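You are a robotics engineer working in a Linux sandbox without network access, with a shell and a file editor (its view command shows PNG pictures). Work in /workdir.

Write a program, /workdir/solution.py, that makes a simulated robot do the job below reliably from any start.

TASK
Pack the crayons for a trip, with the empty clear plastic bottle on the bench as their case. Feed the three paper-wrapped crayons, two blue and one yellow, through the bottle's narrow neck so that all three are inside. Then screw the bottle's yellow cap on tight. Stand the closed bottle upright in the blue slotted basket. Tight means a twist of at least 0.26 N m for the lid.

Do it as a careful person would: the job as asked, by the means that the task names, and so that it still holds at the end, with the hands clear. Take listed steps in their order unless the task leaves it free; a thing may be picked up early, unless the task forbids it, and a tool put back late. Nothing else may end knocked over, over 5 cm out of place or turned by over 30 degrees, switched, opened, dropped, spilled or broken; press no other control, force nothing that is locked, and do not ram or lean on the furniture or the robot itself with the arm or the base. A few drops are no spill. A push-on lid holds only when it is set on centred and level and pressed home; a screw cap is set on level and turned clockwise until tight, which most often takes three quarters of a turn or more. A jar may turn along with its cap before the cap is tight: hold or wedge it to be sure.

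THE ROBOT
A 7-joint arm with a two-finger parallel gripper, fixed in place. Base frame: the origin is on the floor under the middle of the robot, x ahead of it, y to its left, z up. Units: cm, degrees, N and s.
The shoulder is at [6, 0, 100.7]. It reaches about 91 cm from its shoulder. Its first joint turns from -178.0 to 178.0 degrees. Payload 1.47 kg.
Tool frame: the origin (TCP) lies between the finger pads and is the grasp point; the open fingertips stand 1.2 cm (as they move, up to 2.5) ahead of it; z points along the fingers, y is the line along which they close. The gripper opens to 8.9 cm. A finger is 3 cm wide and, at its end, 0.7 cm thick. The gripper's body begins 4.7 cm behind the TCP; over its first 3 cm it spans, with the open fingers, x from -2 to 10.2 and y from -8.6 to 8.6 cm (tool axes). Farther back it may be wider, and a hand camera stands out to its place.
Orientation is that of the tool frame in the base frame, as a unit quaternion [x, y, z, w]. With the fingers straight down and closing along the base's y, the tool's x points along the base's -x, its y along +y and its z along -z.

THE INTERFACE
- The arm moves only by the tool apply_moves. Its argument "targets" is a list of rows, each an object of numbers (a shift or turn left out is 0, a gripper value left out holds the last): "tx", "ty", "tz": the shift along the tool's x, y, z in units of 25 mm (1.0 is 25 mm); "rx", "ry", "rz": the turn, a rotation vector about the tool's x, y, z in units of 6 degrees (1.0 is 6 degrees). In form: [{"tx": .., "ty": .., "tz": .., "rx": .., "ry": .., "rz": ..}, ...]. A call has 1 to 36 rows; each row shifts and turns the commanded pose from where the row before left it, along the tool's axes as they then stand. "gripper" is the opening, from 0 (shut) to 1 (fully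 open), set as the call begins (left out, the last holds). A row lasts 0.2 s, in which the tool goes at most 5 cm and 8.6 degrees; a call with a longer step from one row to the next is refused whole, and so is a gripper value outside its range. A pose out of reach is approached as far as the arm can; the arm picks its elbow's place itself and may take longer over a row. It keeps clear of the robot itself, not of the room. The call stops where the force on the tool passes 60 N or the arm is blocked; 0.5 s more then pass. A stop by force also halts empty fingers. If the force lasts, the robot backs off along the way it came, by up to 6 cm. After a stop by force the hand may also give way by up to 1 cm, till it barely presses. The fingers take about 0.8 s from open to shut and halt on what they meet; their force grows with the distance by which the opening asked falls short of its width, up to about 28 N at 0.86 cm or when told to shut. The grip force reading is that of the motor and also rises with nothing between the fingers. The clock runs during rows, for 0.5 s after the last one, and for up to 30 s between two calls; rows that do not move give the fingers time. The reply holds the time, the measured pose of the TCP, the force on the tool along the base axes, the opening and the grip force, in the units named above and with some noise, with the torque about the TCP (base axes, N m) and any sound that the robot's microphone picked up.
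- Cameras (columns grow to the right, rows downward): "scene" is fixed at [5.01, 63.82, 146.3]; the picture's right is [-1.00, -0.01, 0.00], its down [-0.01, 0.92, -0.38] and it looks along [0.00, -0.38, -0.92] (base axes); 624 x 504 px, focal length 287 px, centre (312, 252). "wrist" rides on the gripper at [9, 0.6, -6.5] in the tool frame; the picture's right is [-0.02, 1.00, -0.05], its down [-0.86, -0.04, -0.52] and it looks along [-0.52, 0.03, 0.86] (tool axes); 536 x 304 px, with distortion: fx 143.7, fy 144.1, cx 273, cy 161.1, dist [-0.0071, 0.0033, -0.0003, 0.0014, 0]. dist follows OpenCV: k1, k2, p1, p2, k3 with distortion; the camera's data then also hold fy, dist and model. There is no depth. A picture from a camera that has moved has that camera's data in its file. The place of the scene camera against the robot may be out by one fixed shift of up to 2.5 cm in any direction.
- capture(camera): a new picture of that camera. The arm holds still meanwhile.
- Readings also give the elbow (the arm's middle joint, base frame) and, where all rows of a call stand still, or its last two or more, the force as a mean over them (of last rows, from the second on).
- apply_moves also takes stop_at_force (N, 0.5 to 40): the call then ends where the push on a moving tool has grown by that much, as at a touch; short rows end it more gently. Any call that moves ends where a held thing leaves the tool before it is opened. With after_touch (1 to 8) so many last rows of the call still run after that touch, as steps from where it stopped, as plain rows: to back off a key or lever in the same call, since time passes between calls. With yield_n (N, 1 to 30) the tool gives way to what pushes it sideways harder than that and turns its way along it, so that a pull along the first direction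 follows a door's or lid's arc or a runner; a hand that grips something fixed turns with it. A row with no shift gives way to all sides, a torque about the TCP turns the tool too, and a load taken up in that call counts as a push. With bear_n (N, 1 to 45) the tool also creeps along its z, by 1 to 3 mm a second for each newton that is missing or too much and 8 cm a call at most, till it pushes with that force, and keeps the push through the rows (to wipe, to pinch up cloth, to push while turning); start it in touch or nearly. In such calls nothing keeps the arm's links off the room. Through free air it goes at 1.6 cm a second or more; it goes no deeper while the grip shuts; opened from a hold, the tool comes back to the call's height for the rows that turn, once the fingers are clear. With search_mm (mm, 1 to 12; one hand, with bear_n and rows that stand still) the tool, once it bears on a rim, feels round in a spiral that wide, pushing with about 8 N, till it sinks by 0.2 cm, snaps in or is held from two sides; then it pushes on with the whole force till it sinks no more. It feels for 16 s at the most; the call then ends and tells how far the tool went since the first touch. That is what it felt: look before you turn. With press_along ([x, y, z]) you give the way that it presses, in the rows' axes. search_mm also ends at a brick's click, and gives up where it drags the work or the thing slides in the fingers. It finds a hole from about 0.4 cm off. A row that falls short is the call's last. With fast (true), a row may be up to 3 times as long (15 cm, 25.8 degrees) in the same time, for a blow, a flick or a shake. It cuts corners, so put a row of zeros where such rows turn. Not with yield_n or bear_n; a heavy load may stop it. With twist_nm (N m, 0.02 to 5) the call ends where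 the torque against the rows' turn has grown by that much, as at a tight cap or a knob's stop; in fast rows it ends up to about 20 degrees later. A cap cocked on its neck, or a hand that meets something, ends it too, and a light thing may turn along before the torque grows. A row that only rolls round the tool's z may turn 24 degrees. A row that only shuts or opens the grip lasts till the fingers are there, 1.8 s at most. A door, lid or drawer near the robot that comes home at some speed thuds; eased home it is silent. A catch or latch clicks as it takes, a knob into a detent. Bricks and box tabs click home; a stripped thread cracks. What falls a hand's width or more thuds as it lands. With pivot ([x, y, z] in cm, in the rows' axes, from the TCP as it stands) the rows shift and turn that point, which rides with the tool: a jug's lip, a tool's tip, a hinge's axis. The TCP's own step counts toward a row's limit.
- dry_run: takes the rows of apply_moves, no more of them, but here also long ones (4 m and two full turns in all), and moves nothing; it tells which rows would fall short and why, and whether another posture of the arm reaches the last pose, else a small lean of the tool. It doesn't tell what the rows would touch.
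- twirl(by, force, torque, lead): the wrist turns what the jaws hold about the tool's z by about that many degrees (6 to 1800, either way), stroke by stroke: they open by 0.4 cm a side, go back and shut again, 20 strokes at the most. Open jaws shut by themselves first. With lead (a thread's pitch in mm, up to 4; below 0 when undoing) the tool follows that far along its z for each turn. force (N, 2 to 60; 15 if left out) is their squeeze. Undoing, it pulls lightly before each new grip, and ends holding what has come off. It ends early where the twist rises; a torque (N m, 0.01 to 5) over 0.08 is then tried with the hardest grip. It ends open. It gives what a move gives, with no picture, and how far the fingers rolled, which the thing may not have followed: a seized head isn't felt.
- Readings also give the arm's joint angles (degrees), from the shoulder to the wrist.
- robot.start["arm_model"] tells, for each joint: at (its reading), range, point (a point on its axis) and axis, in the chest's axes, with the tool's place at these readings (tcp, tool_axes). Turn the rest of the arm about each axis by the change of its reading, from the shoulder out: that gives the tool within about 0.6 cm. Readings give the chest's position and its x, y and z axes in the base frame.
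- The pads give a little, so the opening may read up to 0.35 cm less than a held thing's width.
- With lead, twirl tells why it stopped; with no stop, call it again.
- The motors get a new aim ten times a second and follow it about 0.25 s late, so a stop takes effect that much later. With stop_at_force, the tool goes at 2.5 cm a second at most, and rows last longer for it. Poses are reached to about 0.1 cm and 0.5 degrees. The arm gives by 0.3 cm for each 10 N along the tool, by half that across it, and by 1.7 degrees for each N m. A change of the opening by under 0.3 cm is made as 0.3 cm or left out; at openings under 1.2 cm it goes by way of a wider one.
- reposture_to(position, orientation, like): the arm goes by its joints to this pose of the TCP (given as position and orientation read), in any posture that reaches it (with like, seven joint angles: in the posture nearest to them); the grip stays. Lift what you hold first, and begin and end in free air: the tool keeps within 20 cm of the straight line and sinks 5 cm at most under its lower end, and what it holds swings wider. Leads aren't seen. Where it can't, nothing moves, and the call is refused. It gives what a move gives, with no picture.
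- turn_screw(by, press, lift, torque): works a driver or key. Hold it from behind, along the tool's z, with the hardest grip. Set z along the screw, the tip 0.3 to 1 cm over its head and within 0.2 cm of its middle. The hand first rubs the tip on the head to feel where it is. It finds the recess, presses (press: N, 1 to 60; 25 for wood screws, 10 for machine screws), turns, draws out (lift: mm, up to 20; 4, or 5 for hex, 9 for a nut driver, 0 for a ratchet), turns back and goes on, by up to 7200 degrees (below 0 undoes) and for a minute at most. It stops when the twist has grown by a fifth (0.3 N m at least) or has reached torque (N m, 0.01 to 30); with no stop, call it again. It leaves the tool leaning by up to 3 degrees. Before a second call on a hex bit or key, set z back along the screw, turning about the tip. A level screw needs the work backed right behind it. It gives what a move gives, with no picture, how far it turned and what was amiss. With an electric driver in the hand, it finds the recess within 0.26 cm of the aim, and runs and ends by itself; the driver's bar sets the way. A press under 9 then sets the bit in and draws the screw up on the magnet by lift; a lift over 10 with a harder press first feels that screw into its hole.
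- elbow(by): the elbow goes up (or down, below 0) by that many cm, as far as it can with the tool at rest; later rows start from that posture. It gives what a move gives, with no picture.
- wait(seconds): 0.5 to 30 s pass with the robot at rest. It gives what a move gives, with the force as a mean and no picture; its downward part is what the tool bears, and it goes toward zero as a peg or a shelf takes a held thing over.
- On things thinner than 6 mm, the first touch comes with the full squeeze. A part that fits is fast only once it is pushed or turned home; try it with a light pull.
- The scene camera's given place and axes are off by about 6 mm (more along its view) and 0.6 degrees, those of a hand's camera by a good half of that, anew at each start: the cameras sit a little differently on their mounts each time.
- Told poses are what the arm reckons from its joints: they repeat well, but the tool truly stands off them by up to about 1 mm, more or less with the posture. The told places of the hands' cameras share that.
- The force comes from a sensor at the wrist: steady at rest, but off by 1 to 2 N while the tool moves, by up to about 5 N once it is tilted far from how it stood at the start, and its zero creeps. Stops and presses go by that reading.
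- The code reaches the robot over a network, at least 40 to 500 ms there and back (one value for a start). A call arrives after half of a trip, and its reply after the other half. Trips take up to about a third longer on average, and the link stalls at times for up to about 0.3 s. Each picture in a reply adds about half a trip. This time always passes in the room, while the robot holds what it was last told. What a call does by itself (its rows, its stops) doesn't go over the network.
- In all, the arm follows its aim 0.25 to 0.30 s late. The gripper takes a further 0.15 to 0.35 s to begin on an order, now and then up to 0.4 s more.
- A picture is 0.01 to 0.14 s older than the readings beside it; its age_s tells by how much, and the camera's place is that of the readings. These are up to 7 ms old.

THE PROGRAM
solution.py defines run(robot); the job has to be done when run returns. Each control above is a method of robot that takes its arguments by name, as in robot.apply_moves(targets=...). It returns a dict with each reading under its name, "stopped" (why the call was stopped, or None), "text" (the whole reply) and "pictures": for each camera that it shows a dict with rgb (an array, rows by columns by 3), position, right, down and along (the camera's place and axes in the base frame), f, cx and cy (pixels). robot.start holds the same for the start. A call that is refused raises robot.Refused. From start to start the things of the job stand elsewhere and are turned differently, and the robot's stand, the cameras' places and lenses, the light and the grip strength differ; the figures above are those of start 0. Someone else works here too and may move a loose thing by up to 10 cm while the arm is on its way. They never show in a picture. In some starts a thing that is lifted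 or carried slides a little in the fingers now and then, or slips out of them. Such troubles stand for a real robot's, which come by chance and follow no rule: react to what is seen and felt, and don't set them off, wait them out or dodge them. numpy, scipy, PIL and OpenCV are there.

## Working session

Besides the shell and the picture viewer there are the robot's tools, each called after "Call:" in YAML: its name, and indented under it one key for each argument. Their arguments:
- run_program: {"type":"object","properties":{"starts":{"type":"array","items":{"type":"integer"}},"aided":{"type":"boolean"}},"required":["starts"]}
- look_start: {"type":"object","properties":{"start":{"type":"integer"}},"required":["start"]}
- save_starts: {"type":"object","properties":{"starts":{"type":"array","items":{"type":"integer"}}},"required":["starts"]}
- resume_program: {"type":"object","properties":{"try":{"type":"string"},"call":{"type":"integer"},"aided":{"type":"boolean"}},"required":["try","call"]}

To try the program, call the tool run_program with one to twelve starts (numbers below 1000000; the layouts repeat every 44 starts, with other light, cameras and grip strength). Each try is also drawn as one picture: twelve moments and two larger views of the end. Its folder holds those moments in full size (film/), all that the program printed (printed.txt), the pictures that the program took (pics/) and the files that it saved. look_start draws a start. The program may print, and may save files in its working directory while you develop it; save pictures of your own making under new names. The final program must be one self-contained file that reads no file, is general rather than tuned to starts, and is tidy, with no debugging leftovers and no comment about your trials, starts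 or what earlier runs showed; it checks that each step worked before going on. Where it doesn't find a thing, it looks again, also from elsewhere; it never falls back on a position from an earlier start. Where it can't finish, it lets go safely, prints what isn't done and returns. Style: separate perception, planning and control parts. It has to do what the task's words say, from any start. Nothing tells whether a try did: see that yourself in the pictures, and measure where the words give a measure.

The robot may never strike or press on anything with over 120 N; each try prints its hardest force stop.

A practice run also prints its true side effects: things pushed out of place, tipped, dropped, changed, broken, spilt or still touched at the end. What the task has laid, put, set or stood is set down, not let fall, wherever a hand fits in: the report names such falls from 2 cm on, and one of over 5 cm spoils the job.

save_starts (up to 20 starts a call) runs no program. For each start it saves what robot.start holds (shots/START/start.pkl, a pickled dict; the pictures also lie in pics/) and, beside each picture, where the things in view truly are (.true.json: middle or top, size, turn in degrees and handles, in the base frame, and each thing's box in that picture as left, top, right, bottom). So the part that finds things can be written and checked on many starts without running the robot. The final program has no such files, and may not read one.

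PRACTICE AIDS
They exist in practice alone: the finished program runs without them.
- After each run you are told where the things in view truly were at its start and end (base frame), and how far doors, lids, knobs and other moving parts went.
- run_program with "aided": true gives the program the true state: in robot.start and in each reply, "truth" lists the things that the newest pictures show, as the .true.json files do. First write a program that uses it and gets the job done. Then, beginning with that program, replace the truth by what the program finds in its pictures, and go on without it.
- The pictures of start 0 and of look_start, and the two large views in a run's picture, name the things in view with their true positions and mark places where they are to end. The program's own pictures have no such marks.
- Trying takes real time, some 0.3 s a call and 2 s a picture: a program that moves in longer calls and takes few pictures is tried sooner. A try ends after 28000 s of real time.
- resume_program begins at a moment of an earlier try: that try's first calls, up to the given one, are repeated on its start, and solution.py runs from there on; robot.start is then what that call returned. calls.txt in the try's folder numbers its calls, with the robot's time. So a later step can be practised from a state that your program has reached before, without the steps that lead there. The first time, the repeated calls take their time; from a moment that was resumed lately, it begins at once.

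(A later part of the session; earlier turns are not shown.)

```bash
cd /workdir && cat src/e1_skills.py
```

```text
@dataclass
class Hold:
    """A thing in the fingers; unless the hold is final, the thing has to be laid down again.

    Its points and the foot that it rests on are in the tool frame; axes are the hand's at rest.
    """
    thing: str
    final: bool
    width: float
    axes: np.ndarray
    foot: np.ndarray
    body: np.ndarray
    colour: str = "yellow"
    failures: int = 0

    @property
    def points(self):
        return np.vstack([hand_points(self.width + 1.0), self.body])


class Handler:
    """Looks the bench over, gets about above it, takes things up and lays them down."""

    def __init__(self, robot):
        self.arm = Arm(robot)
        self.kinematics = Kinematics(robot.start)
        self.shoulder = self.kinematics.shoulder
        self.planner = Planner(self.kinematics)
        self.scene = self.site = self.hold = None
        self.felt_bench = self.last_ring = self.cap_top = None
        self.awkward_places = []
        self.bottle_moves = self.setbacks = 0
        self.must_look = True

    @property
    def capped(self):
        return self.cap_top is not None

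    @property
    def slipped(self):
        return bool(self.hold) and abs(self.arm.opening - self.hold.width) > 0.3

    def check_hold(self):
        if self.slipped:
            raise Setback(f"the {self.hold.thing} slipped")

    # ---- Getting about and looking ----

    def choose(self, scene, options, points):
        return self.planner.choose(scene, options, self.arm.posture, points)

    def follow(self, *poses, **options):
        if not all(self.arm.move(pose, **options) for pose in poses):
            self.check_hold()
            raise Setback("the arm was stopped on its way")

    def swing_to(self, option, points):
        """Swings through free air to the option's entry; tells whether the arm found a way."""
        arm = self.arm
        for straight in (bool(self.hold), False):
            for stop in self.planner.waypoints(self.scene, arm.posture, option, points, straight):
                arrived = arm.swing(*stop)
                if arm.stopped:
                    self.check_hold()
                    raise Setback("the arm was stopped on its way")
            if arrived:
                return True
        return False

    def go_to(self, option, points):
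        """Goes out to free air, across, and in to the option's first pose."""
        self.withdraw()
        self.check_hold()
        if not self.swing_to(option, points):
            self.follow(option.way_in[0], stop_at_force=10.0)
        self.site = option
        self.follow(option.way_in[1], option.poses[0], pace=1.5, stop_at_force=10.0)

    def carry_to(self, scene, options, what):
        """Brings what is held to the best of the options, and gives that option."""
        option = self.choose(scene, options, self.hold.points)
        if option is None:
            raise Setback(f"the hand has no clear way to {what}")
        self.go_to(option, self.hold.points)
        return option

    def withdraw(self):
        """Goes up and back out to free air the way the hand came in."""
        arm, site, self.site = self.arm, self.site, None
        if site is None:
            return
        above = at_height(arm.aim.position, site.poses[0].position[2])
        entry, bend = site.way_in
        for place, pace in ((above, 1.0), (bend.position, 1.5), (entry.position, 3.0)):
            shift = place - arm.aim.position
            if shift[2] > -0.5 and np.linalg.norm(shift) > 0.5:
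                goal = arm.aim.shifted(shift)
                if not arm.move(goal, pace) and arm.dropped:
                    arm.move(goal, pace)

    def survey(self):
        """Looks the whole bench over, from other places after each setback."""
        self.withdraw()
        self.arm.grip(FULL_OPENING)
        poses, views = survey_poses(self.shoulder, (0.0, 6.0, -6.0)[self.setbacks % 3]), []
        for pose, posture, reached in zip(poses, *self.kinematics.solve(poses)):
            if reached and self.arm.swing(pose, posture):
                views.append(self.arm.look())
        if len(views) < len(poses) / 2:
            self.arm.move(poses[0], stop_at_force=10.0)
            raise Setback("the arm didn't get round to look")
        if self.scene is None:
            self.arm.mount[:] = calibrate_mount(views)
        elif self.scene.bottle:
            self.last_ring = self.scene.ring
        bench = self.felt_bench or find_bench(views)
        if bench is None:
            raise Setback("neither the bottle nor its cap is to be seen")
        self.scene = read_scene(views, bench, self.shoulder, self.capped, self.last_ring)
        self.must_look = False
        if self.capped and self.scene.bottle:
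            self.scene.ring[2] = self.cap_top - CAP_CROWN - RING_DEPTH

    def sight_bottle(self):
        """Measures the neck anew; tells whether it is about where it was thought to be."""
        scene, expected = self.scene, self.scene.ring
        found = find_necks(self.arm.look(), expected[2], self.capped, expected)
        if not found:
            raise Setback("the bottle isn't where it was")
        scene.ring = found[0].place
        return flat_distance(scene.ring, expected) < 1.5

    # ---- Taking things up and laying them down ----

    def approach(self, scene, grasps, target, opening, what):
        """Brings the hand over the target and gives the best grasp for it.

        If the bottle is in the way, it takes that up instead and gives None.
        """
        options = [Option.from_above(grasp.pose(*target), grasp.cost, grasp) for grasp in grasps]
        points = hand_points(opening)
        option = self.choose(scene, options, points)
        cost = option.cost if option else BLOCKED
        if cost > 14 and scene.bottle and self.bottle_moves < MOST_BOTTLE_MOVES:
            freed = self.choose(replace(scene, ring=None), options, points)
            if freed and freed.cost < cost - 7:
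                self.pick_bottle()
                return None
        if option is None:
            raise Setback(f"the hand has no clear way to {what}")
        self.withdraw()
        self.arm.grip(opening)
        self.go_to(option, points)
        return option.label

    def take(self, thing, final, foot, body, colour="yellow"):
        """Shuts the fingers on a thing whose points are given in the base frame."""
        arm, opening = self.arm, self.arm.opening
        arm.grip(0.0)
        if not arm.grips(thing):
            arm.grip(opening)
            raise Setback(f"the fingers missed the {thing}")
        pose = arm.pose
        self.hold = Hold(thing, final, arm.opening, pose.axes, pose.to_tool(foot) * [1, 0, 1],
                         pose.to_tool(body), colour)
        if not final:
            self.awkward_places.append(foot)

    def lower_to_bench(self):
        lowest = self.arm.pose.to_base(self.hold.points)[:, 2].min()
        self.arm.touch_down(lowest - self.scene.bench + 0.3, pace=0.25)

    def carry_to_free_spot(self):
        """Brings what is held over a free spot; it stays low on the way if the way is clear."""
        arm, hold = self.arm, self.hold
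        scene = replace(self.scene, ring=None) if hold.thing == "bottle" else self.scene
        spots = free_spots(scene, self.shoulder, arm.pose.position, self.awkward_places)
        options, low = resting_options(spots, hold.foot, hold.axes), None
        if arm.aim.to_base(hold.foot)[2] < scene.bench + 9:
            low = self.choose(scene, low_carries(options, arm.aim), hold.points)
        if low and (low.cost < RISKY or hold.thing == "bottle"):
            self.follow(low.poses[-2], pace=0.6)
            if not self.slipped:
                self.site = low
                self.follow(low.poses[0], pace=1.0, turn_pace=5.0)
        else:
            self.carry_to(scene, options, "a free spot")

    def lay_down(self):
        """Sets what is held on a free spot and sees how it has come to rest."""
        scene, arm, hold = self.scene, self.arm, self.hold
        self.carry_to_free_spot()
        self.lower_to_bench()
        place = arm.pose.to_base(hold.foot)
        if hold.thing == "bottle":
            scene.ring = at_height(place, scene.ring[2])
            self.leave_bottle()
            arm.grip(BOTTLE_OPENING)
            if not self.must_look:
                self.sight_bottle()
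            return
        arm.release(CAP_OPENING)
        self.hold = None
        arm.rise(HOVER)
        if hold.thing == "cap":
            scene.cap = best_place(find_caps(arm.look(), scene.bench, place))
        else:
            found = [seen for seen in find_crayons(arm.look(), scene.bench, place)
                     if flat_distance(seen.place, place) < 7 and seen.colour == hold.colour]
            scene.crayons += [replace(seen, score=1.0) for seen in found[:1]]

    def let_go(self):
        """Sets down what is still held, on a free spot or else right below, and clears away."""
        if self.hold:
            with suppress(Setback):
                self.lay_down()
        if self.hold:
            self.lower_to_bench()
            self.arm.release(CAP_OPENING)
            self.arm.rise(10.0)
        self.withdraw()

    # ---- The bottle ----

    def go_over_bottle(self):
        """Brings the open hand over the bottle; gives the grasp, or None if it has been moved."""
        scene = self.scene
        around = replace(scene, ring=None, basket=None if scene.bottle_leans else scene.basket)
        grasp = self.approach(around, neck_grasps(scene, self.shoulder, self.capped),
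                              (scene.ring, scene.mouth[2]), BOTTLE_OPENING, "the bottle")
        return grasp if self.sight_bottle() else None

    def pick_bottle(self):
        """Takes the bottle from above: by its neck to move it aside, or by its cap to stow it."""
        scene, grasp = self.scene, self.go_over_bottle()
        if grasp:
            neck = scene.neck
            self.take_bottle(grasp.pose(neck.position, scene.ring[2] - 1.0), neck, self.capped)
            self.bottle_moves += 1

    def pick_fallen_bottle(self):
        """Takes a lying bottle by its head, so that it stands when it is laid down."""
        scene, head = self.scene, self.scene.fallen_bottle
        grasp = self.approach(scene, HEAD_GRASPS, (head,), BOTTLE_OPENING, "the bottle")
        scene.ring, self.must_look = at_height(head.place, scene.bench + RING_HEIGHT), True
        neck = Pose(head.place + self.capped * HEAD_RISE * heading(head.yaw),
                    hand_axes(head.yaw, 90.0))
        self.take_bottle(grasp.pose(head), neck, False)
        self.hold.axes = hand_axes(head.yaw) @ neck.axes.T @ self.hold.axes

    def take_bottle(self, pose, neck, final):
        """Sinks to the pose and grips the bottle; neck is at its ring, with z toward its foot."""
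        self.arm.settle(pose.shifted(3.5 * UP))
        if self.arm.touch_down(3.5, pace=0.3):
            raise Setback("the fingers caught on the bottle")
        foot = (self.scene.ring[2] - self.scene.bench) * UP
        body = np.vstack([foot + circle(BOTTLE_RADIUS, 10) - z * UP for z in (0, 4, 8, 12, 16)])
        self.take("bottle", final, neck.to_base(foot), neck.to_base(body))

    def leave_bottle(self):
        """Holds the light bottle down while letting go, and makes sure that it stays behind."""
        arm = self.arm
        for _ in range(3):
            arm.rise(-0.15)
            arm.release(CAP_OPENING - 0.3)
            arm.rise(3.4, 0.2)
            arm.grip(0.0)
            if arm.opening < 1.0:
                self.hold = None
                return
            arm.touch_down(4.0)
        raise Setback("the bottle clings to the fingers")
```

```bash
cd /workdir && cat src/c2_plan.py
```

```text
def surface_points(boxes, spacing):
    points = []
    for box in boxes:
        steps = [np.linspace(low, high, int((high - low) / spacing) + 2) for low, high in box]
        grid = np.stack(np.meshgrid(*steps, indexing="ij"), -1).reshape(-1, 3)
        points.append(grid[np.isclose(grid[:, :, None], box).any((1, 2))])
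    return np.vstack(points)


def hand_points(opening):
    """Points all over the hand in the tool frame: gripper, body, wrist, camera and fittings."""
    body = [circle(1.0, 16) * [depth, width, 0] + z * UP for z, depth, width in (
        (-5, 3.3, 5.5), (-8, 3.6, 5.6), (-12, 3.8, 5.5), (-15.5, 3.9, 5.0), (-19, 3.9, 3.9),
        (-22, 3.9, 3.9), (-25, 3.9, 3.9), (-28, 3.9, 3.9), (-31, 3.5, 3.5))]
    fittings = np.array([[(7.6, 11.6), (-1.6, 1.6), (-10.7, -6.5)],
                         [(3.8, 8.0), (-0.5, 0.5), (-13.0, -10.5)],
                         [(-6.0, -3.7), (-1.6, 1.6), (-12.8, -9.0)],
                         [(-0.9, 0.9), (-5.6, -3.8), (-18.6, -16.5)]])
    return np.vstack([surface_points(gripper_boxes(opening), 2.9), *body,
                      surface_points(fittings, 2.9)])


@dataclass
class Option:
    """One way to do a step: the poses that the hand passes, its cost, and what it stands for."""
    poses: list
    cost: float = 0.0
    label: object = None
    way_in: list = None
    posture: np.ndarray = None

    @staticmethod
    def from_above(pose, cost, label=None):
        return Option([pose.shifted(HOVER * UP), pose], cost, label)


class Planner:
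    """Picks the option that the arm can follow best without coming near to other things."""
    FREE_AIR = 30.0

    def __init__(self, kinematics):
        self.kinematics, self.failed_poses = kinematics, []

    def _rate(self, scene, options, posture, points):
        """The options that are in reach, best first, each with its cost with and without risk."""
        stages, reached, rated = [], True, []
        for poses in zip(*(option.poses for option in options)):
            postures, solved = self.kinematics.solve(poses, stages[-1] if stages else None)
            stages.append(postures)
            reached &= solved
        for option, *postures in compress(zip(options, *stages), np.atleast_1d(reached)):
            postures = np.array(postures)
            swept = np.vstack([pose.to_base(points) for pose in option.poses])
            cost = (option.cost + self._strain(postures) + self._doubt(option.poses[-1])
                    + np.abs(postures[0] - posture).max() / 400)
            rated.append((cost + self._risk(scene, swept, postures), cost, option, postures, swept))
        return sorted((row for row in rated if row[0] < BLOCKED), key=lambda row: row[0])

    def choose_path(self, scene, options, posture, points):
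        """The best of options that begin where the hand is, or None."""
        rated = self._rate(scene, options, posture, points)
        return replace(rated[0][2], cost=rated[0][0]) if rated else None

    def choose(self, scene, options, posture, points):
        """The best option for a hand made of these points, or None.

        It comes with the poses that lead to it from free air, and the posture for the first.
        """
        best, rated = Option([], BLOCKED), self._rate(scene, options, posture, points)
        for least, cost, option, postures, swept in rated[:40]:
            if least > best.cost - 0.3:
                break
            for way, entry, detour in self._ways_in(scene, option.poses[0], postures[0], points):
                corners = [pose.to_base(points) for pose in (*way, option.poses[0])]
                passed = [swept, *np.linspace(*corners[:2], 16), *np.linspace(*corners[1:], 4)]
                taken = [postures, np.linspace(entry, postures[0], 4)]
                total = (cost + detour + self._strain(entry[None])
                         + self._risk(scene, np.vstack(passed), np.vstack(taken)))
                if total < best.cost:
                    best = replace(option, cost=total, way_in=way, posture=entry)
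        return best if best.poses else None

    def _ways_in(self, scene, pose, posture, points):
        """Ways down from free air, on a slant or with a last step sideways, that are in reach."""
        lowest = pose.to_base(points[points[:, 2] < FINGER_REACH + 0.1])[:, 2].min()
        rise = max(scene.bench + self.FREE_AIR - lowest, 0)
        inward = heading(bearing(self.kinematics.shoulder - pose.position))
        backward = -at_height(pose.axes[:, 2], 0)
        bends = [(slant, 0 * UP) for slant in (0 * UP, 0.3 * inward, 0.6 * inward, 0.5 * backward,
                                               1.2 * backward)]
        bends += [(0 * UP, step * way) for step, way in product((3.0, 8.0), heading(YAWS[::3]))]
        ways = [[pose.shifted(step + rise * (UP + slant)), pose.shifted(step)]
                for slant, step in bends]
        detours = [np.linalg.norm(slant) + np.linalg.norm(step) / 8 for slant, step in bends]
        entries, reached = self.kinematics.solve([way[0] for way in ways], [posture] * len(ways))
        return compress(zip(ways, entries, detours), reached)

    def _strain(self, postures):
        """A cost for a joint near its limit, a straight elbow, or a wrist that isn't bent down."""
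        spare = np.minimum(postures - self.kinematics.low, self.kinematics.high - postures).min(1)
        return (2 * ramp(spare, 15, 0) + 2 * ramp(postures[:, 3], 45, 15)
                + np.interp(postures[:, 5], [-25, -5, 5, 25], [4, 6, 6, 0])).max()

    def _doubt(self, pose):
        """A cost for a pose that is much like those at which steps have failed."""
        return 2 * sum(np.linalg.norm(pose.position - failed.position) < 2
                       and np.abs(pose.axes - failed.axes).max() < 0.2
                       for failed in self.failed_poses)

    def _risk(self, scene, points, postures):
        """A cost for coming near to things with these points and the forearm."""
        joints = self.kinematics.forward(postures)[2]
        forearm = np.linspace(joints[:, 3], joints[:, 5], 8).reshape(-1, 3)

        def gap(thing, of=points):
            return min(thing.distance(of).min(), thing.distance(forearm).min() - FOREARM_RADIUS)

        lowest = min(points[:, 2].min() + 0.1, forearm[:, 2].min() - FOREARM_RADIUS)
        risk = BLOCKED if lowest < scene.bench else 0.0
        links = np.vstack([forearm, (joints[:, 1] + joints[:, 3]) / 2])
        stand = min(flat_distance(links, STAND_POLE).min() - FOREARM_RADIUS,
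                    flat_distance(points, STAND_POLE).min() - 2,
                    flat_distance(points, self.kinematics.shoulder).min() - COLUMN_RADIUS - 3)
        risk += np.interp(stand, [0.0, 2.0, 6.0], [BLOCKED, 5, 0])
        if scene.bottle:
            risk += np.interp(gap(scene.bottle), [0.3, 1.0, 2.0, 5.0], [BLOCKED, 8, 2, 0])
        if scene.basket:
            risk += np.interp(gap(scene.basket), [0.0, 0.6, 1.5, 4.0], [BLOCKED, 6, 1, 0])
        high = points[:, 2] > scene.bench + 7
        risk += np.interp(gap(scene.clutter, points[high]), [-3, -1, 1, 4], [BLOCKED, 12, 2, 0])
        low = points[~high]
        if len(low):
            risk += 8 * ramp(scene.clutter.distance(low), 1.0, -2.0).max() ** 2
            gaps = [crayon_distance(seen, low).min() for seen in scene.crayons if seen.score > SURE]
            if scene.cap is not None:
                gaps.append(np.linalg.norm(low - scene.cap, axis=1).min() - CAP_RADIUS)
            risk += 6 * ramp(min(gaps, default=1.0), 0.9, 0.2)
        return risk

    def waypoints(self, scene, posture, option, points, straight):
        """Poses and postures for a swing to the entry, raised wherever the hand would dip.

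        A straight swing keeps what the hand carries over the bench.
        """
        count = int(np.abs(option.posture - posture)[:6].max() / (35 if straight else 50)) + 2
        postures = np.linspace(posture, option.posture, count + 1)
        places, frames = self.kinematics.forward(postures)[:2]
        line = np.linspace(places[0], places[-1], count + 1)
        poses = [Pose(*pose) for pose in zip(line if straight else places, frames)][1:-1]
        dips = [scene.bench + self.FREE_AIR - pose.to_base(points)[:, 2].min() for pose in poses]
        poses = [pose.shifted(max(dip, 0) * UP) for pose, dip in zip(poses, dips)]
        needed = np.linalg.norm([pose.position for pose in poses] - places[1:-1], axis=1) > 1.5
        needed |= np.linalg.norm(line - places, axis=1)[1:-1] > 15
        postures, reached = self.kinematics.solve(poses, postures[1:-1])
        stops = compress(zip(poses, postures), reached & needed)
        return [*stops, (option.way_in[0], option.posture)]


def survey_poses(shoulder, shift):
    """Poses high over the bench from which the camera looks down on all that is in reach."""
    arcs = ((46.0, 124.0, 25.0, np.linspace(102, -23, 6)),
            (36.0, 108.0, 20.0, np.linspace(-15, 100, 6)),
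            (62.0, 108.0, 30.0, np.linspace(103, -11, 7)))
    return [Pose(at_height(shoulder + (radius + abs(shift) / 2) * heading(azimuth + shift), height),
                 hand_axes(azimuth + 3 * shift, pitch))
            for radius, height, pitch, azimuths in arcs for azimuth in azimuths]


def pinch_pose(place, yaw, pitch):
    """The pose in which the lowest edge or corner of the fingers is at this place."""
    corner = np.array([-FINGER_HALF_WIDTH * np.sign(pitch), 0.0, FINGER_REACH])
    return Pose.placing(corner, place, hand_axes(yaw, pitch))


@dataclass
class CrayonGrasp:
    """A pinch behind a crayon's middle, with the fingers leaning toward its free end."""
    flip: int
    pitch: float
    offset: float
    skew: float

    @property
    def final(self):
        """Whether the crayon can go into the bottle from this hold."""
        return abs(self.skew) <= 20 and self.pitch >= 20 and self.offset > 1

    @property
    def cost(self):
        return (abs(self.pitch - 35) / 15 + abs(self.offset - 2.0) / 2 + 0.3 * self.flip
                + abs(self.skew) / 8 + (0 if self.final else 4))

    def pose(self, crayon, bench):
        yaw = crayon.yaw + 180 * self.flip
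        place = at_height(crayon.place - self.offset * heading(yaw), bench)
        return pinch_pose(place, yaw + self.skew, self.pitch)

    def ends(self, crayon, bench):
        """Where the crayon's tail and free end are once the fingers have turned it their way."""
        yaw = crayon.yaw + 180 * self.flip
        pinch = at_height(crayon.place - self.offset * heading(yaw), bench + CRAYON_RADIUS)
        along = self.offset + CRAYON_LENGTH * np.array([-0.5, 0.5])
        return pinch + np.outer(along, heading(yaw + self.skew))


@dataclass
class CapGrasp:
    """A pinch across the cap or the neck; the cap can be screwed on only from straight above."""
    yaw: float
    pitch: float

    @property
    def final(self):
        return self.pitch == 0

    @property
    def cost(self):
        return 0 if self.final else 4 + abs(self.pitch) / 50

    def pose(self, cap, level):
        back = np.sign(self.pitch) * np.interp(abs(self.pitch), [12, 25, 50], [1.3, 0.5, 0.0])
        place = at_height(cap - back * heading(self.yaw), level + 0.2)
        return pinch_pose(place, self.yaw, self.pitch)


@dataclass
class HeadGrasp:
    """A pinch on the head of a lying bottle, with the fingers leaning toward its foot."""
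    flip: int
    pitch: float

    @property
    def cost(self):
        return abs(self.pitch - 50) / 15

    def pose(self, head):
        axes = hand_axes(head.yaw, self.pitch) @ turn("z", 180 * self.flip)
        return Pose.placing([0, 0, 1.2], head.place, axes)


HEAD_GRASPS = [HeadGrasp(*choice) for choice in product((0, 1), (0, 15, 30, 45, 60))]
CRAYON_GRASPS = [CrayonGrasp(*choice) for choice in product(
    (0, 1), (0, 12, 25, 35, 45, 55), (2.0, 0.0, -2.0), (0, -20, 20, -40, 40, -60, 60))]
CAP_GRASPS = [CapGrasp(*choice) for choice in product(YAWS, (0, -6, 6, -12, 12, 25, 38, 50))]


def neck_grasps(scene, shoulder, capped):
    """Pinches from above on a bottle that stands, or that leans in the basket."""
    if scene.bottle_leans:
        inward = bearing(scene.basket.foot - scene.ring)
        return [CapGrasp(inward + yaw, pitch) for yaw, pitch in product((0, 180), (0, -12, 12))]
    angles = [(0, 0)] if capped else [(0, 0), *product((-30, 0, 30), (12, 25))]
    return [CapGrasp(bearing(scene.ring - shoulder) + yaw, pitch) for yaw, pitch in angles]


def feeding_poses(ends, mouth, yaw):
    """For a held crayon: a pose to see the neck from, one upright over it, and one down in it."""
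    tail, lead = ends * [1, 0, 1]
    way = (lead - tail) / np.linalg.norm(lead - tail)
    upright = np.degrees(np.arcsin(way[2])) - 90
    depth = (lead - [FINGER_HALF_WIDTH, 0, FINGER_REACH]) @ way - 0.8
    return [Pose.placing(lead, mouth + height * UP, hand_axes(yaw, pitch))
            for height, pitch in ((5.0, -18.0), (1.5, upright), (-depth, upright))]


def cap_rolls(cap, bench):
    """Ways to turn the cap over on its spot: onto its edge, and from a second pinch on over."""
    options = []
    for yaw in YAWS:
        stops = [pinch_pose(at_height(cap + ahead * heading(yaw), bench + 0.1), yaw, pitch)
                 for ahead, pitch in ((0.0, 60), (2.1, -30), (-0.7, 60), (1.2, -30))]
        swing = [pose.shifted(2.0 * UP) for pose in poses_between(*stops[:2], 5)]
        options.append(Option([*swing, stops[1]], label=stops))
    return options


def free_spots(scene, shoulder, near, awkward):
    """Roomy places in easy reach and their costs; best near this place but not the awkward ones."""
    places, bare = scene.bare[:, :3], scene.bare[:, 3]
    room = [scene.clutter.distance(places + 2 * UP) + 3, scene.clutter.distance(places + 16 * UP)]
    room += [vessel.distance(places + 14 * UP) for vessel in scene.vessels]
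    room += [crayon_distance(seen, places) for seen in scene.crayons if seen.score > SURE]
    room += [] if scene.cap is None else [flat_distance(places, scene.cap) - 3]
    costs = (np.interp(bare, [2, 4, 6, 10], [10, 3, 1, 0])
             + np.interp(np.min(room, 0), [3, 8, 14], [30, 4, 0])
             + np.interp(flat_distance(places, shoulder), [25, 39, 47, 60, 90], [10, 0, 0, 10, 60])
             + flat_distance(places, near) / 15
             + sum(4 * ramp(flat_distance(places, place), 10, 4) for place in awkward))
    spots = []
    for place, cost in zip(places[np.argsort(costs)], np.sort(costs)):
        if len(spots) < 10 and all(flat_distance(place, other) > 3.5 for other, _ in spots):
            spots.append((place, cost))
    return spots


def resting_options(spots, foot, axes):
    """Ways to set a held thing's foot on one of the spots, with the hand turned any way round."""
    return [Option.from_above(Pose.placing(foot, spot + 0.1 * UP, turn("z", yaw) @ axes), cost)
            for (spot, cost), yaw in product(spots, YAWS[::2])]


def low_carries(options, pose):
    """The same options by level paths from this pose; each lists its path from end to start."""
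    carries = []
    for option, lift in product(options, (0.8, 3.0, 8.0)):
        rest = option.poses[-1]
        start = Pose(at_height(pose.position, rest.position[2] + lift), pose.axes)
        if rest.axes[:, 1] @ pose.axes[:, 1] > -0.1:
            path = poses_between(rest.shifted(lift * UP), start, 8)
            carries.append(Option([*path, rest], option.cost + lift / 4))
    return carries


def stow_paths(scene, shoulder, pose, foot):
    """Paths for a bottle that hangs from the hand: up, over the basket's rim and down inside.

    High up the arm doesn't reach far, so there the hand leans back and the foot swings out.
    """
    def standing(place, height, lean):
        axes = hand_axes(bearing(place - shoulder), lean - np.degrees(np.arctan2(foot[0], foot[2])))
        return Pose.placing(foot, at_height(place, scene.bench + height), axes)

    basket, options = scene.basket, []
    for above, lean, inward in product((3.0, 6.0), (8.0, 14.0, 20.0, 26.0, 32.0), (0.0, 1.0, 2.0)):
        goal = basket.foot - inward * heading(bearing(basket.foot - shoulder))
        height = basket.heights[-1] + above
        corners = [standing(pose.to_base(foot), height, min(lean, 14.0)),
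                   standing(goal, height, lean), standing(goal, 2.0, 0.0)]
        poses = [*poses_between(pose, corners[0], 5)[1:], *poses_between(*corners[:2], 9)[1:],
                 *poses_between(*corners[1:], 4)[1:]]
        options.append(Option(poses, above / 10 + lean / 15 + inward, corners))
    return options


def poses_between(first, last, count):
    twist = Rotation.from_matrix(first.axes.T @ last.axes).as_rotvec()
    return [Pose(first.position + share * (last.position - first.position),
                 first.axes @ Rotation.from_rotvec(share * twist).as_matrix())
            for share in np.linspace(0, 1, count)]
```

```bash
cd /workdir && cat src/a_head.py src/b3_map.py src/d_arm.py
```

```text
"""Pack three crayons into a bottle, screw its cap on tight and stand it in the blue basket.

The program has four parts: perception (pictures to places), planning (places to poses),
control (poses to robot calls) and the job, which orders the steps and checks each of them.
Units are cm, degrees, N and N m; places are in the base frame unless said otherwise.
"""
from contextlib import suppress
from copy import copy
from dataclasses import dataclass, replace
from functools import cached_property
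from itertools import compress, product

import cv2
import numpy as np
from scipy import ndimage, optimize
from scipy.spatial.transform import Rotation

# Usual sizes of the things; their places and the heights that matter are measured.
USUAL_BENCH = 76.0
CRAYON_LENGTH, CRAYON_RADIUS = 9.2, 0.4
CAP_RADIUS, CAP_BORE, CAP_HEIGHT, CAP_CROWN = 1.58, 1.4, 1.3, 0.35
CAP_SEEMS = 0.48  # The height of the middle of the yellow that the cap and its shadow show.
HEAD_HEIGHT, HEAD_RISE = 1.84, 0.55  # Cap and ring as one, and their middle above the ring.
SEATED = 0.45  # How far a cap has sunk over the neck once it sits on the thread.
BOTTLE_RADIUS, BOTTLE_HEIGHT = 3.2, 21.3
RING_RADIUS, RING_DEPTH = 1.45, 1.34  # The yellow ring below the bottle's mouth.
RING_HEIGHT, LABEL_EDGE = BOTTLE_HEIGHT - RING_DEPTH, 6.7
BASKET_FOOT_RADIUS, BASKET_RIM_RADIUS, BASKET_HEIGHT = 7.0, 10.35, 21.0
GRIP_WIDTHS = {"crayon": (0.5, 1.2), "cap": (2.8, 3.6), "bottle": (2.2, 3.6)}

# The hand.
FULL_OPENING, CRAYON_OPENING, CAP_OPENING, BOTTLE_OPENING = 8.9, 3.0, 4.6, 5.6
FINGER_REACH, FINGER_HALF_WIDTH = 2.5, 1.5
FINGER_EDGES = [  # An open finger's outline as the camera sees it; y counts from the pad.
    ((-1.37, 0.0, -1.8), (-1.37, 0.0, 0.5)), ((-0.8, 0.0, 1.12), (0.8, 0.0, 1.12)),
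    ((1.5, 0.3, 1.18), (1.5, 0.6, 1.18)), ((1.5, 0.79, -0.1), (1.5, 0.79, 0.9)),
    ((0.81, 1.41, -2.0), (0.81, 1.41, -0.7))]

# The arm and its stand.
FOREARM_RADIUS, COLUMN_RADIUS = 7.5, 7.0
STAND_POLE, STAND_RADIUS = np.array([-10.0, 17.7, 0.0]), 38.0
FIRM_REACH = (34.0, 53.0)  # At these distances from its shoulder the arm can bear down firmly.
WOUND_BACK = 150.0  # The roll of the wrist from which a long clockwise turn begins.

SEARCH_REACH = 14.0  # How far around its last known place a thing is sought.
HEIGHT_ERROR = 0.6  # How far a height from crossing rays may be off.
SURE = 0.72  # The score above which a sighting is trusted.
UP = np.array([0.0, 0.0, 1.0])


# ======================================================================================
# Geometry
# ======================================================================================

def turn(axis, degrees):
    return Rotation.from_euler(axis, degrees, degrees=True).as_matrix()


def heading(degrees):
    angle = np.radians(degrees)
    return np.stack([np.cos(angle), np.sin(angle), 0 * angle], -1)


def bearing(vector):
    return float(np.degrees(np.arctan2(vector[1], vector[0])))


def line_angle(degrees):
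    """The same turn of a line that has no front or back, between -90 and 90."""
    return (degrees + 90) % 180 - 90


def flat_distance(a, b):
    return np.linalg.norm(np.asarray(a)[..., :2] - np.asarray(b)[..., :2], axis=-1)


def at_height(point, z):
    return np.array([point[0], point[1], z])


def hand_axes(yaw, pitch=0.0):
    """Fingers down with the camera toward yaw; pitch swings the fingers to the camera's side."""
    return turn("z", yaw) @ np.diag([1.0, -1.0, -1.0]) @ turn("y", pitch)


@dataclass(frozen=True)
class Pose:
    position: np.ndarray
    axes: np.ndarray

    def shifted(self, shift):
        return Pose(self.position + shift, self.axes)

    def to_base(self, points):
        return self.position + np.asarray(points) @ self.axes.T

    def to_tool(self, points):
        return (np.asarray(points) - self.position) @ self.axes

    @staticmethod
    def placing(tool_point, place, axes):
        """The pose with these axes that brings a point of the tool frame to a place."""
        return Pose(place - axes @ tool_point, axes)


def circle(radius, count=32):
    angles = np.linspace(0, 2 * np.pi, count, endpoint=False)
    return radius * np.column_stack([np.cos(angles), np.sin(angles), np.zeros(count)])


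def square(half, step):
    """A level grid of offsets around the origin; x runs along its first index."""
    steps = np.arange(-round(half / step), round(half / step) + 1) * step
    return np.stack(np.meshgrid(steps, steps, [0.0], indexing="ij"), -1)[:, :, 0]


def finger_reach(opening):
    return np.interp(opening, [3.0, 4.5, 6.5, FULL_OPENING], [FINGER_REACH, 2.4, 2.05, 1.25])


def gripper_boxes(opening):
    """The fingers, their knuckles and the palm as (x, y, z) ranges in the tool frame."""
    inner, tip = opening / 2, finger_reach(opening)
    finger = np.array([[(-1.5, 1.5), (inner, inner + 0.8), (tip - 1.2, tip)],
                       [(-1.5, 1.5), (inner, inner + 1.4), (tip - 4.5, tip - 1.2)],
                       [(-1.2, 1.2), (0.9 * inner, inner + 3.4), (-4.0, tip - 4.2)],
                       [(-0.7, 0.7), (0.6 * inner, 0.8 * inner + 5.5), (-6.8, -4.0)]])
    palm = [(-2.0, 2.0), (-5.3, 5.3), (-8.0, -4.7)]
    return np.array([*finger, *np.sort(finger * [[1], [-1], [1]]), palm])


class ClutterMap:
    """Where other things stand: the space through which hardly a view shows bare bench."""
    STEP = 1.25

    def __init__(self, views, bench, shoulder, known):
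        middle = np.mean([view.camera.position for view in views], 0)
        ground = at_height(middle, bench + 1.8) + square(75.0, self.STEP)
        points = ground[:, :, None] + np.arange(19)[:, None] * self.STEP * UP
        looks, bare = np.zeros((2, *points.shape[:3]))
        for view in views:
            values = view.sample(self._bare(view), points)
            looks += np.isfinite(values)
            bare += values > 0.5
        filled = (looks > 1) & (bare < 0.2 * looks)
        filled &= flat_distance(points, shoulder) > STAND_RADIUS
        filled = ndimage.binary_propagation(filled & (points[..., 2] < bench + 3), mask=filled)
        for vessel in known:
            filled &= vessel.distance(points) > 2.0
        filled = np.pad(filled, ((0, 0), (0, 0), (0, 6)))
        self.corner = points[0, 0, 0]
        self.distances = (ndimage.distance_transform_edt(~filled)
                          - ndimage.distance_transform_edt(filled) + filled - 0.5) * self.STEP

    @staticmethod
    def _bare(view):
        light, yellowness, greenness = np.moveaxis(cv2.GaussianBlur(view.colour, (3, 3), 1), -1, 0)
        rough = cv2.GaussianBlur(np.abs(light - cv2.GaussianBlur(light, (7, 7), 3)), (5, 5), 2)
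        bare = ((np.abs(greenness + 0.6 * yellowness) < 0.1) & (np.abs(yellowness) < 0.4)
                & (light > -0.7) & (rough < 0.035))
        return np.where(np.isnan(rough), np.nan, bare).astype(np.float32)

    def distance(self, points):
        indices = np.moveaxis((points - self.corner) / self.STEP, -1, 0)
        above = np.maximum(indices[2] - self.distances.shape[2] + 1, 0) * self.STEP
        return ndimage.map_coordinates(self.distances, indices, order=1, mode="nearest") + above


def find_bare_places(views, bench):
    """Places where the bench is bare, and how far each is from its edge or from anything on it.

    Seen from all sides, the bench is smooth, and it is lighter and warmer in hue than the floor.
    """
    middle = np.mean([view.camera.position for view in views], 0)
    grid = at_height(middle, bench) + square(55.0, 1.0)
    colours = [view.sample(cv2.GaussianBlur(view.colour, (5, 5), 2), grid) for view in views]
    colour = np.ma.median(np.ma.masked_invalid(colours), 0).filled(-1)
    slope = np.linalg.norm([weight * ndimage.gaussian_gradient_magnitude(colour[..., index], 1.0)
                            for index, weight in enumerate((1, 2, 2))], axis=0)
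    plain = (slope < 0.028) & (np.abs(colour) < [0.45, 0.2, 0.15]).all(-1)
    room = ndimage.distance_transform_edt(plain)
    regions, count = ndimage.label(room > 2)
    labels, warmth = np.arange(1, count + 1), colour @ [0.3, 1.0, -1.0]
    sizes, means = np.bincount(regions.ravel())[1:], np.array(ndimage.mean(warmth, regions, labels))
    least = max([0.02, *(means[np.argsort(sizes * means)[-1:]] - 0.06)])
    bare = np.isin(regions, labels[(sizes > 150) & (means > least)])
    return np.column_stack([grid[bare], room[bare]])


@dataclass
class Scene:
    """What is known of the bench and the things on it; None for a thing that isn't found."""
    bench: float
    bare: np.ndarray
    basket: Vessel
    ring: np.ndarray
    cap: np.ndarray
    crayons: list = ()
    clutter: ClutterMap = None
    fallen_bottle: Sighting = None

    @property
    def mouth(self):
        return self.ring + RING_DEPTH * UP

    @property
    def neck(self):
        """The pose of the ring, with z toward the bottle's foot."""
        if not self.bottle_leans:
            return Pose(self.ring, hand_axes(0.0))
        inward = bearing(self.basket.foot - self.ring)
        return Pose(self.ring + 0.7 * heading(inward), hand_axes(inward, 22.0))

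    @property
    def bottle(self):
        if self.ring is None:
            return None
        top = self.mouth[2] - self.bench
        return Vessel(at_height(self.ring, self.bench), (0, top - 6.5, top - 2, top),
                      (BOTTLE_RADIUS, BOTTLE_RADIUS, CAP_RADIUS, CAP_RADIUS))

    @property
    def vessels(self):
        return [vessel for vessel in (self.basket, self.bottle) if vessel]

    @property
    def bottle_in_basket(self):
        return bool(self.bottle and self.basket
                    and flat_distance(self.ring, self.basket.foot) < BASKET_RIM_RADIUS + 1)

    @property
    def bottle_leans(self):
        """A bottle that stands free of the basket's wall has its neck near the middle."""
        return self.bottle_in_basket and flat_distance(self.ring, self.basket.foot) > 4.2

    def set_bench(self, level):
        """Takes the bench's height as it was felt; what stands on it follows."""
        self.ring[2] += level - self.bench
        self.bare[:, 2] = self.bench = level


def best_place(sightings):
    merged = merge(sightings)
    return merged[0].place if merged else None


def find_bench(views):
    """The bench's height, from where the rays to the cap or else to the ring cross, or None."""
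    caps = (seen for view in views for seen in find_caps(view, USUAL_BENCH))
    rings = (seen for view in views for seen in find_rings(view, USUAL_BENCH + RING_HEIGHT))
    return next((seen.place[2] - height
                 for sightings, height in ((caps, CAP_SEEMS), (rings, RING_HEIGHT))
                 for seen in merge(sightings) if seen.score > SURE), None)


def read_scene(views, bench, shoulder, capped, near=None):
    """Finds all the things in the views of a survey; the bottle near this place, if given."""
    ring_height = bench + RING_HEIGHT
    ring = best_place(seen for view in views
                      for seen in find_necks(view, ring_height, capped, near))
    if ring is not None:
        ring[2] -= np.clip(ring[2] - ring_height, -HEIGHT_ERROR, HEIGHT_ERROR)
    cap = None if capped else best_place(seen for view in views for seen in find_caps(view, bench))
    scene = Scene(bench, find_bare_places(views, bench), find_basket(views, bench), ring, cap)
    scene.clutter = ClutterMap(views, bench, shoulder, scene.vessels)
    close = [view for view in views if view.camera.position[2] < bench + 48]
    scene.crayons = merge(seen for view in close
                          for seen in find_crayons(view, bench, screens=scene.vessels))[:6]
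    if ring is None and near is not None:
        scene.fallen_bottle = find_fallen_bottle(close, bench, near)
    return scene


# ======================================================================================
# Control
# ======================================================================================

ROW_UNITS = np.array([2.5, 2.5, 2.5, 6.0, 6.0, 6.0])
MOST_BOTTLE_MOVES = 3


class Setback(Exception):
    """A step didn't work."""


class Arm:
    """The robot's calls, in terms of poses in the base frame."""

    def __init__(self, robot):
        self.robot, self.reading = robot, robot.start
        self.aim = self.pose
        self.mount, self.zero = np.zeros(6), np.zeros(2)

    @property
    def pose(self):
        return Pose(np.array(self.reading["position"]),
                    Rotation.from_quat(self.reading["orientation"]).as_matrix())

    @property
    def posture(self):
        return np.array(self.reading["joint angles"])

    @property
    def opening(self):
        return self.reading["opening"]

    @property
    def load(self):
        """The upward force on the tool and the torque against a clockwise turn."""
        return np.array([self.reading["ft_force"][2], self.reading["moment"][2]]) - self.zero

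    @property
    def stopped(self):
        return self.reading["stopped"] or ""

    @property
    def dropped(self):
        return "left the tool" in self.stopped

    @property
    def twisted(self):
        return "torque" in self.stopped

    def look(self, *held):
        picture = self.robot.capture(camera="wrist")["pictures"]["wrist"]
        return View(picture, self.pose, self.opening, self.mount, held)

    def grip(self, width):
        self.reading = self.robot.apply_moves(targets=[{"tz": 0.0}], gripper=width / FULL_OPENING)

    def grips(self, thing):
        """Whether the shut fingers stand as far apart as this thing is wide."""
        least, most = GRIP_WIDTHS[thing]
        return least < self.opening < most

    def release(self, width):
        """Lets go gently, and then opens to this width."""
        self.grip(self.opening + 0.4)
        self.grip(width)

    def rest(self):
        self.reading = self.robot.wait(seconds=0.5)
        return self.load

    def tare(self):
        self.zero = self.zero + np.mean([self.rest(), self.rest()], 0)

    def swing(self, pose, posture):
        """Goes by the joints, through free air."""
        try:
            self.reading = self.robot.reposture_to(
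                position=pose.position.tolist(), like=posture.tolist(),
                orientation=Rotation.from_matrix(pose.axes).as_quat().tolist())
        except self.robot.Refused:
            self.rest()
            return False
        self.aim = self.pose if self.stopped else pose
        return not self.stopped

    def _run(self, steps, goal, **options):
        """Sends steps (cm and degrees, in the tool's axes); tells whether nothing stopped them."""
        rows = [dict(zip(("tx", "ty", "tz", "rx", "ry", "rz"), (step / ROW_UNITS).tolist()))
                for step in steps]
        for first in range(0, len(rows), 36):
            self.reading = self.robot.apply_moves(targets=rows[first:first + 36], **options)
            if self.stopped or "out of reach" in self.reading["text"]:
                self.aim = self.pose
                return False
        self.aim = goal
        return True

    def move(self, goal, pace=3.0, turn_pace=6.0, **options):
        """Goes straight, at these cm and degrees a row; tells whether nothing stopped it."""
        shift = goal.position - self.aim.position
        twist = Rotation.from_matrix(self.aim.axes.T @ goal.axes).as_rotvec(degrees=True)
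        count = int(max(np.linalg.norm(shift) / pace, np.linalg.norm(twist) / turn_pace) + 0.999)
        steps = [np.r_[shift @ pose.axes, twist] / count
                 for pose in poses_between(self.aim, goal, count + 1)[:-1]]
        return self._run(steps, goal, **options)

    def spin(self, degrees, pace, **options):
        """Rolls the hand round its own axis, clockwise as seen from behind."""
        count = int(abs(degrees) / pace) + 1
        return self._run([np.array([0, 0, 0, 0, 0, degrees / count])] * count,
                         Pose(self.aim.position, self.aim.axes @ turn("z", degrees)), **options)

    def settle(self, goal):
        """Goes a short way and takes out what the arm is off by."""
        self.move(goal, pace=1.0, turn_pace=4.0)
        pose = self.pose
        self.move(Pose(self.aim.position + goal.position - pose.position,
                       goal.axes @ pose.axes.T @ self.aim.axes))

    def rise(self, height, pace=1.0):
        return self.move(self.aim.shifted(height * UP), pace)

    def touch_down(self, depth, force=2.5, pace=0.15):
        """Sinks gently by at most this much; tells whether it met something."""
        self.move(self.aim.shifted(-depth * UP), pace, stop_at_force=force)
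        return bool(self.stopped)

    def press(self, place, force, lowest=0.0):
        """Bears down with this force, aiming off for the sag to stay upright over the place."""
        for _ in range(16):
            pose, now = self.pose, self.load[0]
            goal = float(np.clip(force, now - 20, now + min(max(now, 6), 14)))
            upright = Pose(at_height(place, pose.position[2]), hand_axes(bearing(pose.axes[:, 0])))
            sag = self.aim.position - pose.position
            bend = Rotation.from_matrix(self.aim.axes @ pose.axes.T).as_rotvec() * [1, 1, 0]
            growth = goal / now if now > 5 else 1.0
            depth = sag[2] * growth if now > 12 else sag[2] - 0.05 * (goal - now)
            sag = at_height(sag * growth, depth)
            bend = Rotation.from_rotvec(bend * growth).as_matrix()
            aim = Pose(upright.position + sag, bend @ upright.axes)
            if not self.move(aim, 0.3, 1.5) or self.pose.position[2] < lowest:
                return False
            if goal == force and abs(self.load[0] - force) < 1.2:
                return True
        return False
```

```bash
cd /workdir && cat lg.py | head -30; cat exp/lean.py; cat exp/dev.py | head -80; cat exp/hooks.py | head -80; cat data.py
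```

```text
"""lg.py RUNGLOB [regex] [maxlines] : compact view of dev logs"""
import sys, glob, re
pat = sys.argv[2] if len(sys.argv) > 2 and sys.argv[2] else r'^(SETBACK|REFUSED|Traceback|\w*Error|END|TIGHT|NOTE)'
n = int(sys.argv[3]) if len(sys.argv) > 3 else 12
w = int(sys.argv[4]) if len(sys.argv) > 4 else 150
for r in sorted(glob.glob('runs/' + sys.argv[1] + ('' if 'start' in sys.argv[1] else '_*')), key=lambda s: (s[:8], int(s.split('start')[1]))):
    L = [l.rstrip() for l in open(r + '/log.txt') if re.search(pat, l)]
    if L: print('==', r[5:], len(L))
    for l in L[:n]:
        l = re.sub(r'np\.float\d+\(([^)]*)\)', r'\1', l).replace('the force on the tool changed by as much as was asked', 'force').replace('; the commanded pose now', '|').split('| lie')[0]
        print(re.sub(r'\s+', ' ', l).replace('>move', '').replace('array', '')[:w])

class Leaner(Faulty):
    def follow(self, *poses, **o):
        Job.follow(self, *poses, **o)
        if o.get('stop_at_force') == 6.0 and self.drops['basket'] > 0:
            self.drops['basket'] -= 1; arm = self.arm; y = np.random.default_rng(int(arm.reading['time'] * 10)).uniform(-70, 70) + bearing(self.shoulder - arm.pose.position)
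            foot = arm.aim.to_base(self.hold.foot)
            arm.move(Pose.placing(self.hold.foot, foot, Rotation.from_rotvec(17 * heading(y + 90), degrees=True).as_matrix() @ arm.aim.axes), 1.0, 3.0, stop_at_force=8)
            arm.grip(7.0); arm.rise(6); arm.rest(); arm.grip(0); arm.look(); self.site = None
            log('NOTE leaned', [(t['centre'], t['tilt']) for t in SPY.truth if t['name'] == 'water bottle'], self.scene.basket.foot)
            raise Setback('injected')
Faulty = Leaner


# ---- development wrapper ----
import pickle, builtins, time as _time, traceback, inspect
np.set_printoptions(precision=2, suppress=True, linewidth=200)
LOG = open('log.txt', 'w')
def log(*a): builtins.print(*[np.round(x, 2) if isinstance(x, float) else x for x in a], file=LOG, flush=True)
class Spy:
    def __init__(s, robot):
        s.r = robot; s.start = robot.start; s.Refused = robot.Refused; s.last = robot.start; s.shots = []; s.n = 0; s.truth = []; s.pic = 0; s.inside = 0
    def where(s):
        return '>'.join(f.function for f in inspect.stack(0)[2:6][::-1] if f.function not in ('run', '_run', 'attempt', 'do', '<listcomp>', '<module>', 'main'))
    def __getattr__(s, name):
        def call(**kw):
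            try: r = getattr(s.r, name)(**kw)
            except s.r.Refused as e:
                log('REFUSED', s.where(), name, e); raise
            s.n += 1
            if name == 'capture':
                s.pic += 1; s.truth = r.get('truth') or []
                for B in [t for t in s.truth if t['name'] == 'water bottle']:
                    k = sum(t['name'] == 'crayon' and np.linalg.norm(np.subtract(t['centre'], B['centre']) * [1, 1, 0.25]) < 3.4 and t['tilt'] > 20 for t in s.truth)
                    if k > s.inside: s.inside = k; log('INSIDE', k)
                s.shots.append({**{k: v for k, v in s.last.items() if k != 'pictures'}, **r, 'tag': s.where(), 'n': s.n})
                if 'survey' not in s.where(): log('%3d' % s.n, '   shot', len(s.shots) - 1, s.where(), s.held())
            else:
                s.last = r
                extra = [l for l in r['text'].split('\n') if l.split(':')[0] not in ('time', 'position', 'orientation', 'ft_force', 'moment', 'opening', 'gripper_force', 'joint angles', 'elbow', 'chest position', 'chest axes') and not l.startswith(('joints allow', 'mean force'))]
                if 'survey' not in s.where() or r['stopped']:
                    log('%3d' % s.n, r['time'], s.where(), np.array(r['position']), 'F', np.array(r['ft_force']).round(1), 'Mz', r['moment'][2], 'op', r['opening'], 'q' + str(np.array(r['joint angles']).astype(int)) if name == 'reposture_to' else '', ' | '.join(extra)[:160])
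            return r
        return call
    def held(s):
        P = Pose(np.array(s.last['position']), Rotation.from_quat(s.last['orientation']).as_matrix()); out = ''
        for t in s.truth:
            if t['name'] in ('crayon', 'lid') and np.linalg.norm(P.to_tool(t['centre'])) < 6: out += ' HELD %s %s tilt %s' % (t['name'], P.to_tool(t['centre']), t['tilt'])
        L, B = [[t for t in s.truth if t['name'] == n] for n in ('lid', 'water bottle')]
        if L and B and abs(L[0]['centre'][2] - B[0]['centre'][2] - 10.7) < 1 and flat_distance(L[0]['centre'], B[0]['centre']) < 1: out += ' REL %d' % ((L[0]['yaw'] - B[0]['yaw']) % 360)
        return out
_run = run
def run(robot):
    global SPY
    SPY = Spy(robot); t0 = _time.process_time()
    try: _run(SPY)
    except Exception: log(traceback.format_exc()); raise
    finally:
        log('cpu', _time.process_time() - t0)
        pickle.dump(SPY.shots, open('shots.pkl', 'wb'))

def _wrap(cls, name, after):
    f = getattr(cls, name)
    def attempt(self, *a, **k):
        r = f(self, *a, **k); after(self, r, *a); return r
    setattr(cls, name, attempt)
def _caller(): return [f.function for f in inspect.stack(0) if f.function not in ('attempt', '<lambda>', '_caller')][:2]
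_wrap(Handler, 'choose', lambda s, r, *a: log('PLAN', _caller(), r and (r.label if hasattr(r.label, 'cost') else ''), r and float(r.cost)))
_wrap(Handler, 'survey', lambda s, r: log('SCENE', s.scene.bench, s.scene.basket and s.scene.basket.foot[:2], 'ring', s.scene.ring, 'cap', s.scene.cap, [(*c.place[:2].round(1).tolist(), round(c.yaw), c.colour[0], round(float(c.score), 2)) for c in s.scene.crayons[:4]]))
_wrap(Handler, 'sight_bottle', lambda s, r: log('RING' if r else 'NOTE bottle moved', s.scene.ring))
_wrap(Handler, 'pick_fallen_bottle', lambda s, r: log('NOTE fallen'))
_wrap(Job, 'turn_cap_over', lambda s, r: log('NOTE upturned', r))
_wrap(Job, 'feel_bench', lambda s, r: log('BENCH', s.scene.bench))
_wrap(Job, 'bear_and_turn', lambda s, r, *a: log('TIGHT', s.twists[-1]))
_wrap(Job, 'do', lambda s, r: log('END', s.unpacked, s.capped, s.twist, s.stowed, s.setbacks))
_rec = Job.recover
def attempt(self):
    log('SETBACK', sys.exc_info()[1], '|', self.arm.reading['stopped']); self.arm.look(); _rec(self)
Job.recover = attempt
import sys
import pickle, glob, numpy as np, cv2
np.set_printoptions(precision=2, suppress=True, linewidth=170)
RUNS = sorted(glob.glob('runs/013_*') + glob.glob('runs/014_*'), key=lambda s: int(s.split('start')[1]))
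def load(run): return pickle.load(open(run + '/shots.pkl', 'rb'))
def truths(shots):
    out = []
    for s in shots:
        for t in s.get('truth') or []:
            if 'centre' not in t: continue
            if not any(o['name'] == t['name'] and np.linalg.norm(np.subtract(o['centre'], t['centre'])) < 0.5 for o in out): out.append(t)
    return out
def bgr(s, cam='wrist'): return np.ascontiguousarray(np.asarray(s['pictures'][cam]['rgb'])[..., ::-1])
def lib(*names):
    import types, os
    m = types.ModuleType('sol'); import sys; sys.modules['sol'] = m
    files = sorted(glob.glob('src/*.py'))
    for f in files: exec(compile(open(f).read(), f, 'exec'), m.__dict__)
    return m
def views(m, shots, tags, mount=None):
    from scipy.spatial.transform import Rotation
    mount = np.zeros(6) if mount is None else mount
    return [m.View(s['pictures']['wrist'], m.Pose(np.array(s['position']), Rotation.from_quat(s['orientation']).as_matrix()), s['opening'], mount) for s in shots if s['tag'] in tags and 'wrist' in s['pictures']]
def show_colour(c):
    L, Y, G = np.moveaxis(np.nan_to_num(c, nan=-0.0), -1, 0)
    b = L - 2 * Y / 3; r = L + Y / 3 - G / 2; g = L + Y / 3 + G / 2
    im = np.clip(np.exp(np.dstack([b, g, r])) * 160, 0, 255).astype(np.uint8)
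    im[np.isnan(c[..., 0])] = (80, 0, 80)
    return im
def sets(pat='*'):
    for f in sorted(glob.glob('tmp/set_%s.pkl' % pat), key=lambda s: int(s.split('start')[1][:-4])):
        yield f.split('start')[1][:-4], pickle.load(open(f, 'rb'))
def view(m, s, mount): return m.View(s['pictures']['wrist'], m.Pose(np.array(s['position']), m.Rotation.from_quat(s['orientation']).as_matrix()), s['opening'], mount)
def replay(L, run, before, capped=False, near=None):
    """scene from the last survey before this call, and a planner"""
    S = load('runs/' + run); mount = L.calibrate_mount([view(L, s, np.zeros(6)) for s in S[:19]])
    V = [s for s in S if s['n'] < before and 'survey' in s['tag']][-19:]
    bench = float([l for l in open('runs/%s/log.txt' % run) if l.startswith('BENCH')][0].split()[1])
    st = pickle.load(open('shots/0/start.pkl', 'rb')); K = L.Kinematics(st); vs = [view(L, s, mount) for s in V]
    return L.read_scene(vs, bench, K.shoulder, capped, near), L.Planner(K), vs, S
```

```bash
cd /workdir && ls runs/074_start1013 | head -20; grep -n "NOTE leaned" runs/074_start*/log.txt | cut -c1-200; cat runs/074_start1013/printed.txt | cut -c1-160 | head -30
```

```text
calls.txt
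film
film.png
log.txt
pics
printed.txt
shots.pkl
solution.py
runs/074_start1013/log.txt:329:NOTE leaned [([54.7, 38.9, 86.6], 19)] [58.86 39.77 75.35]
runs/074_start1020/log.txt:306:NOTE leaned [([60.5, -7.9, 86.3], 19)] [65.27 -4.88 75.07]
runs/074_start1043/log.txt:318:NOTE leaned [([56.7, 27.9, 86.6], 19)] [58.08 32.88 75.42]
runs/074_start1045/log.txt:594:NOTE leaned [([53.7, 29.5, 87.9], 19)] [59.13 29.37 76.71]
runs/074_start1052/log.txt:389:NOTE leaned [([57.9, -9.6, 86.3], 19)] [ 60.81 -13.14  75.09]
Trying again: injected.
Trying again: injected.
Trying again: injected.
Trying again: the bottle has no clear way to the basket.
Trying again: the bottle has no clear way to the basket.
Trying again: the hand has no clear way to a free spot.
Trying again: the hand has no clear way to a free spot.
Trying again: the hand has no clear way to a free spot.
Trying again: the hand has no clear way to a free spot.
Giving up: the hand has no clear way to a free spot.
Not done: the closed bottle isn't seen to stand in the basket.
```

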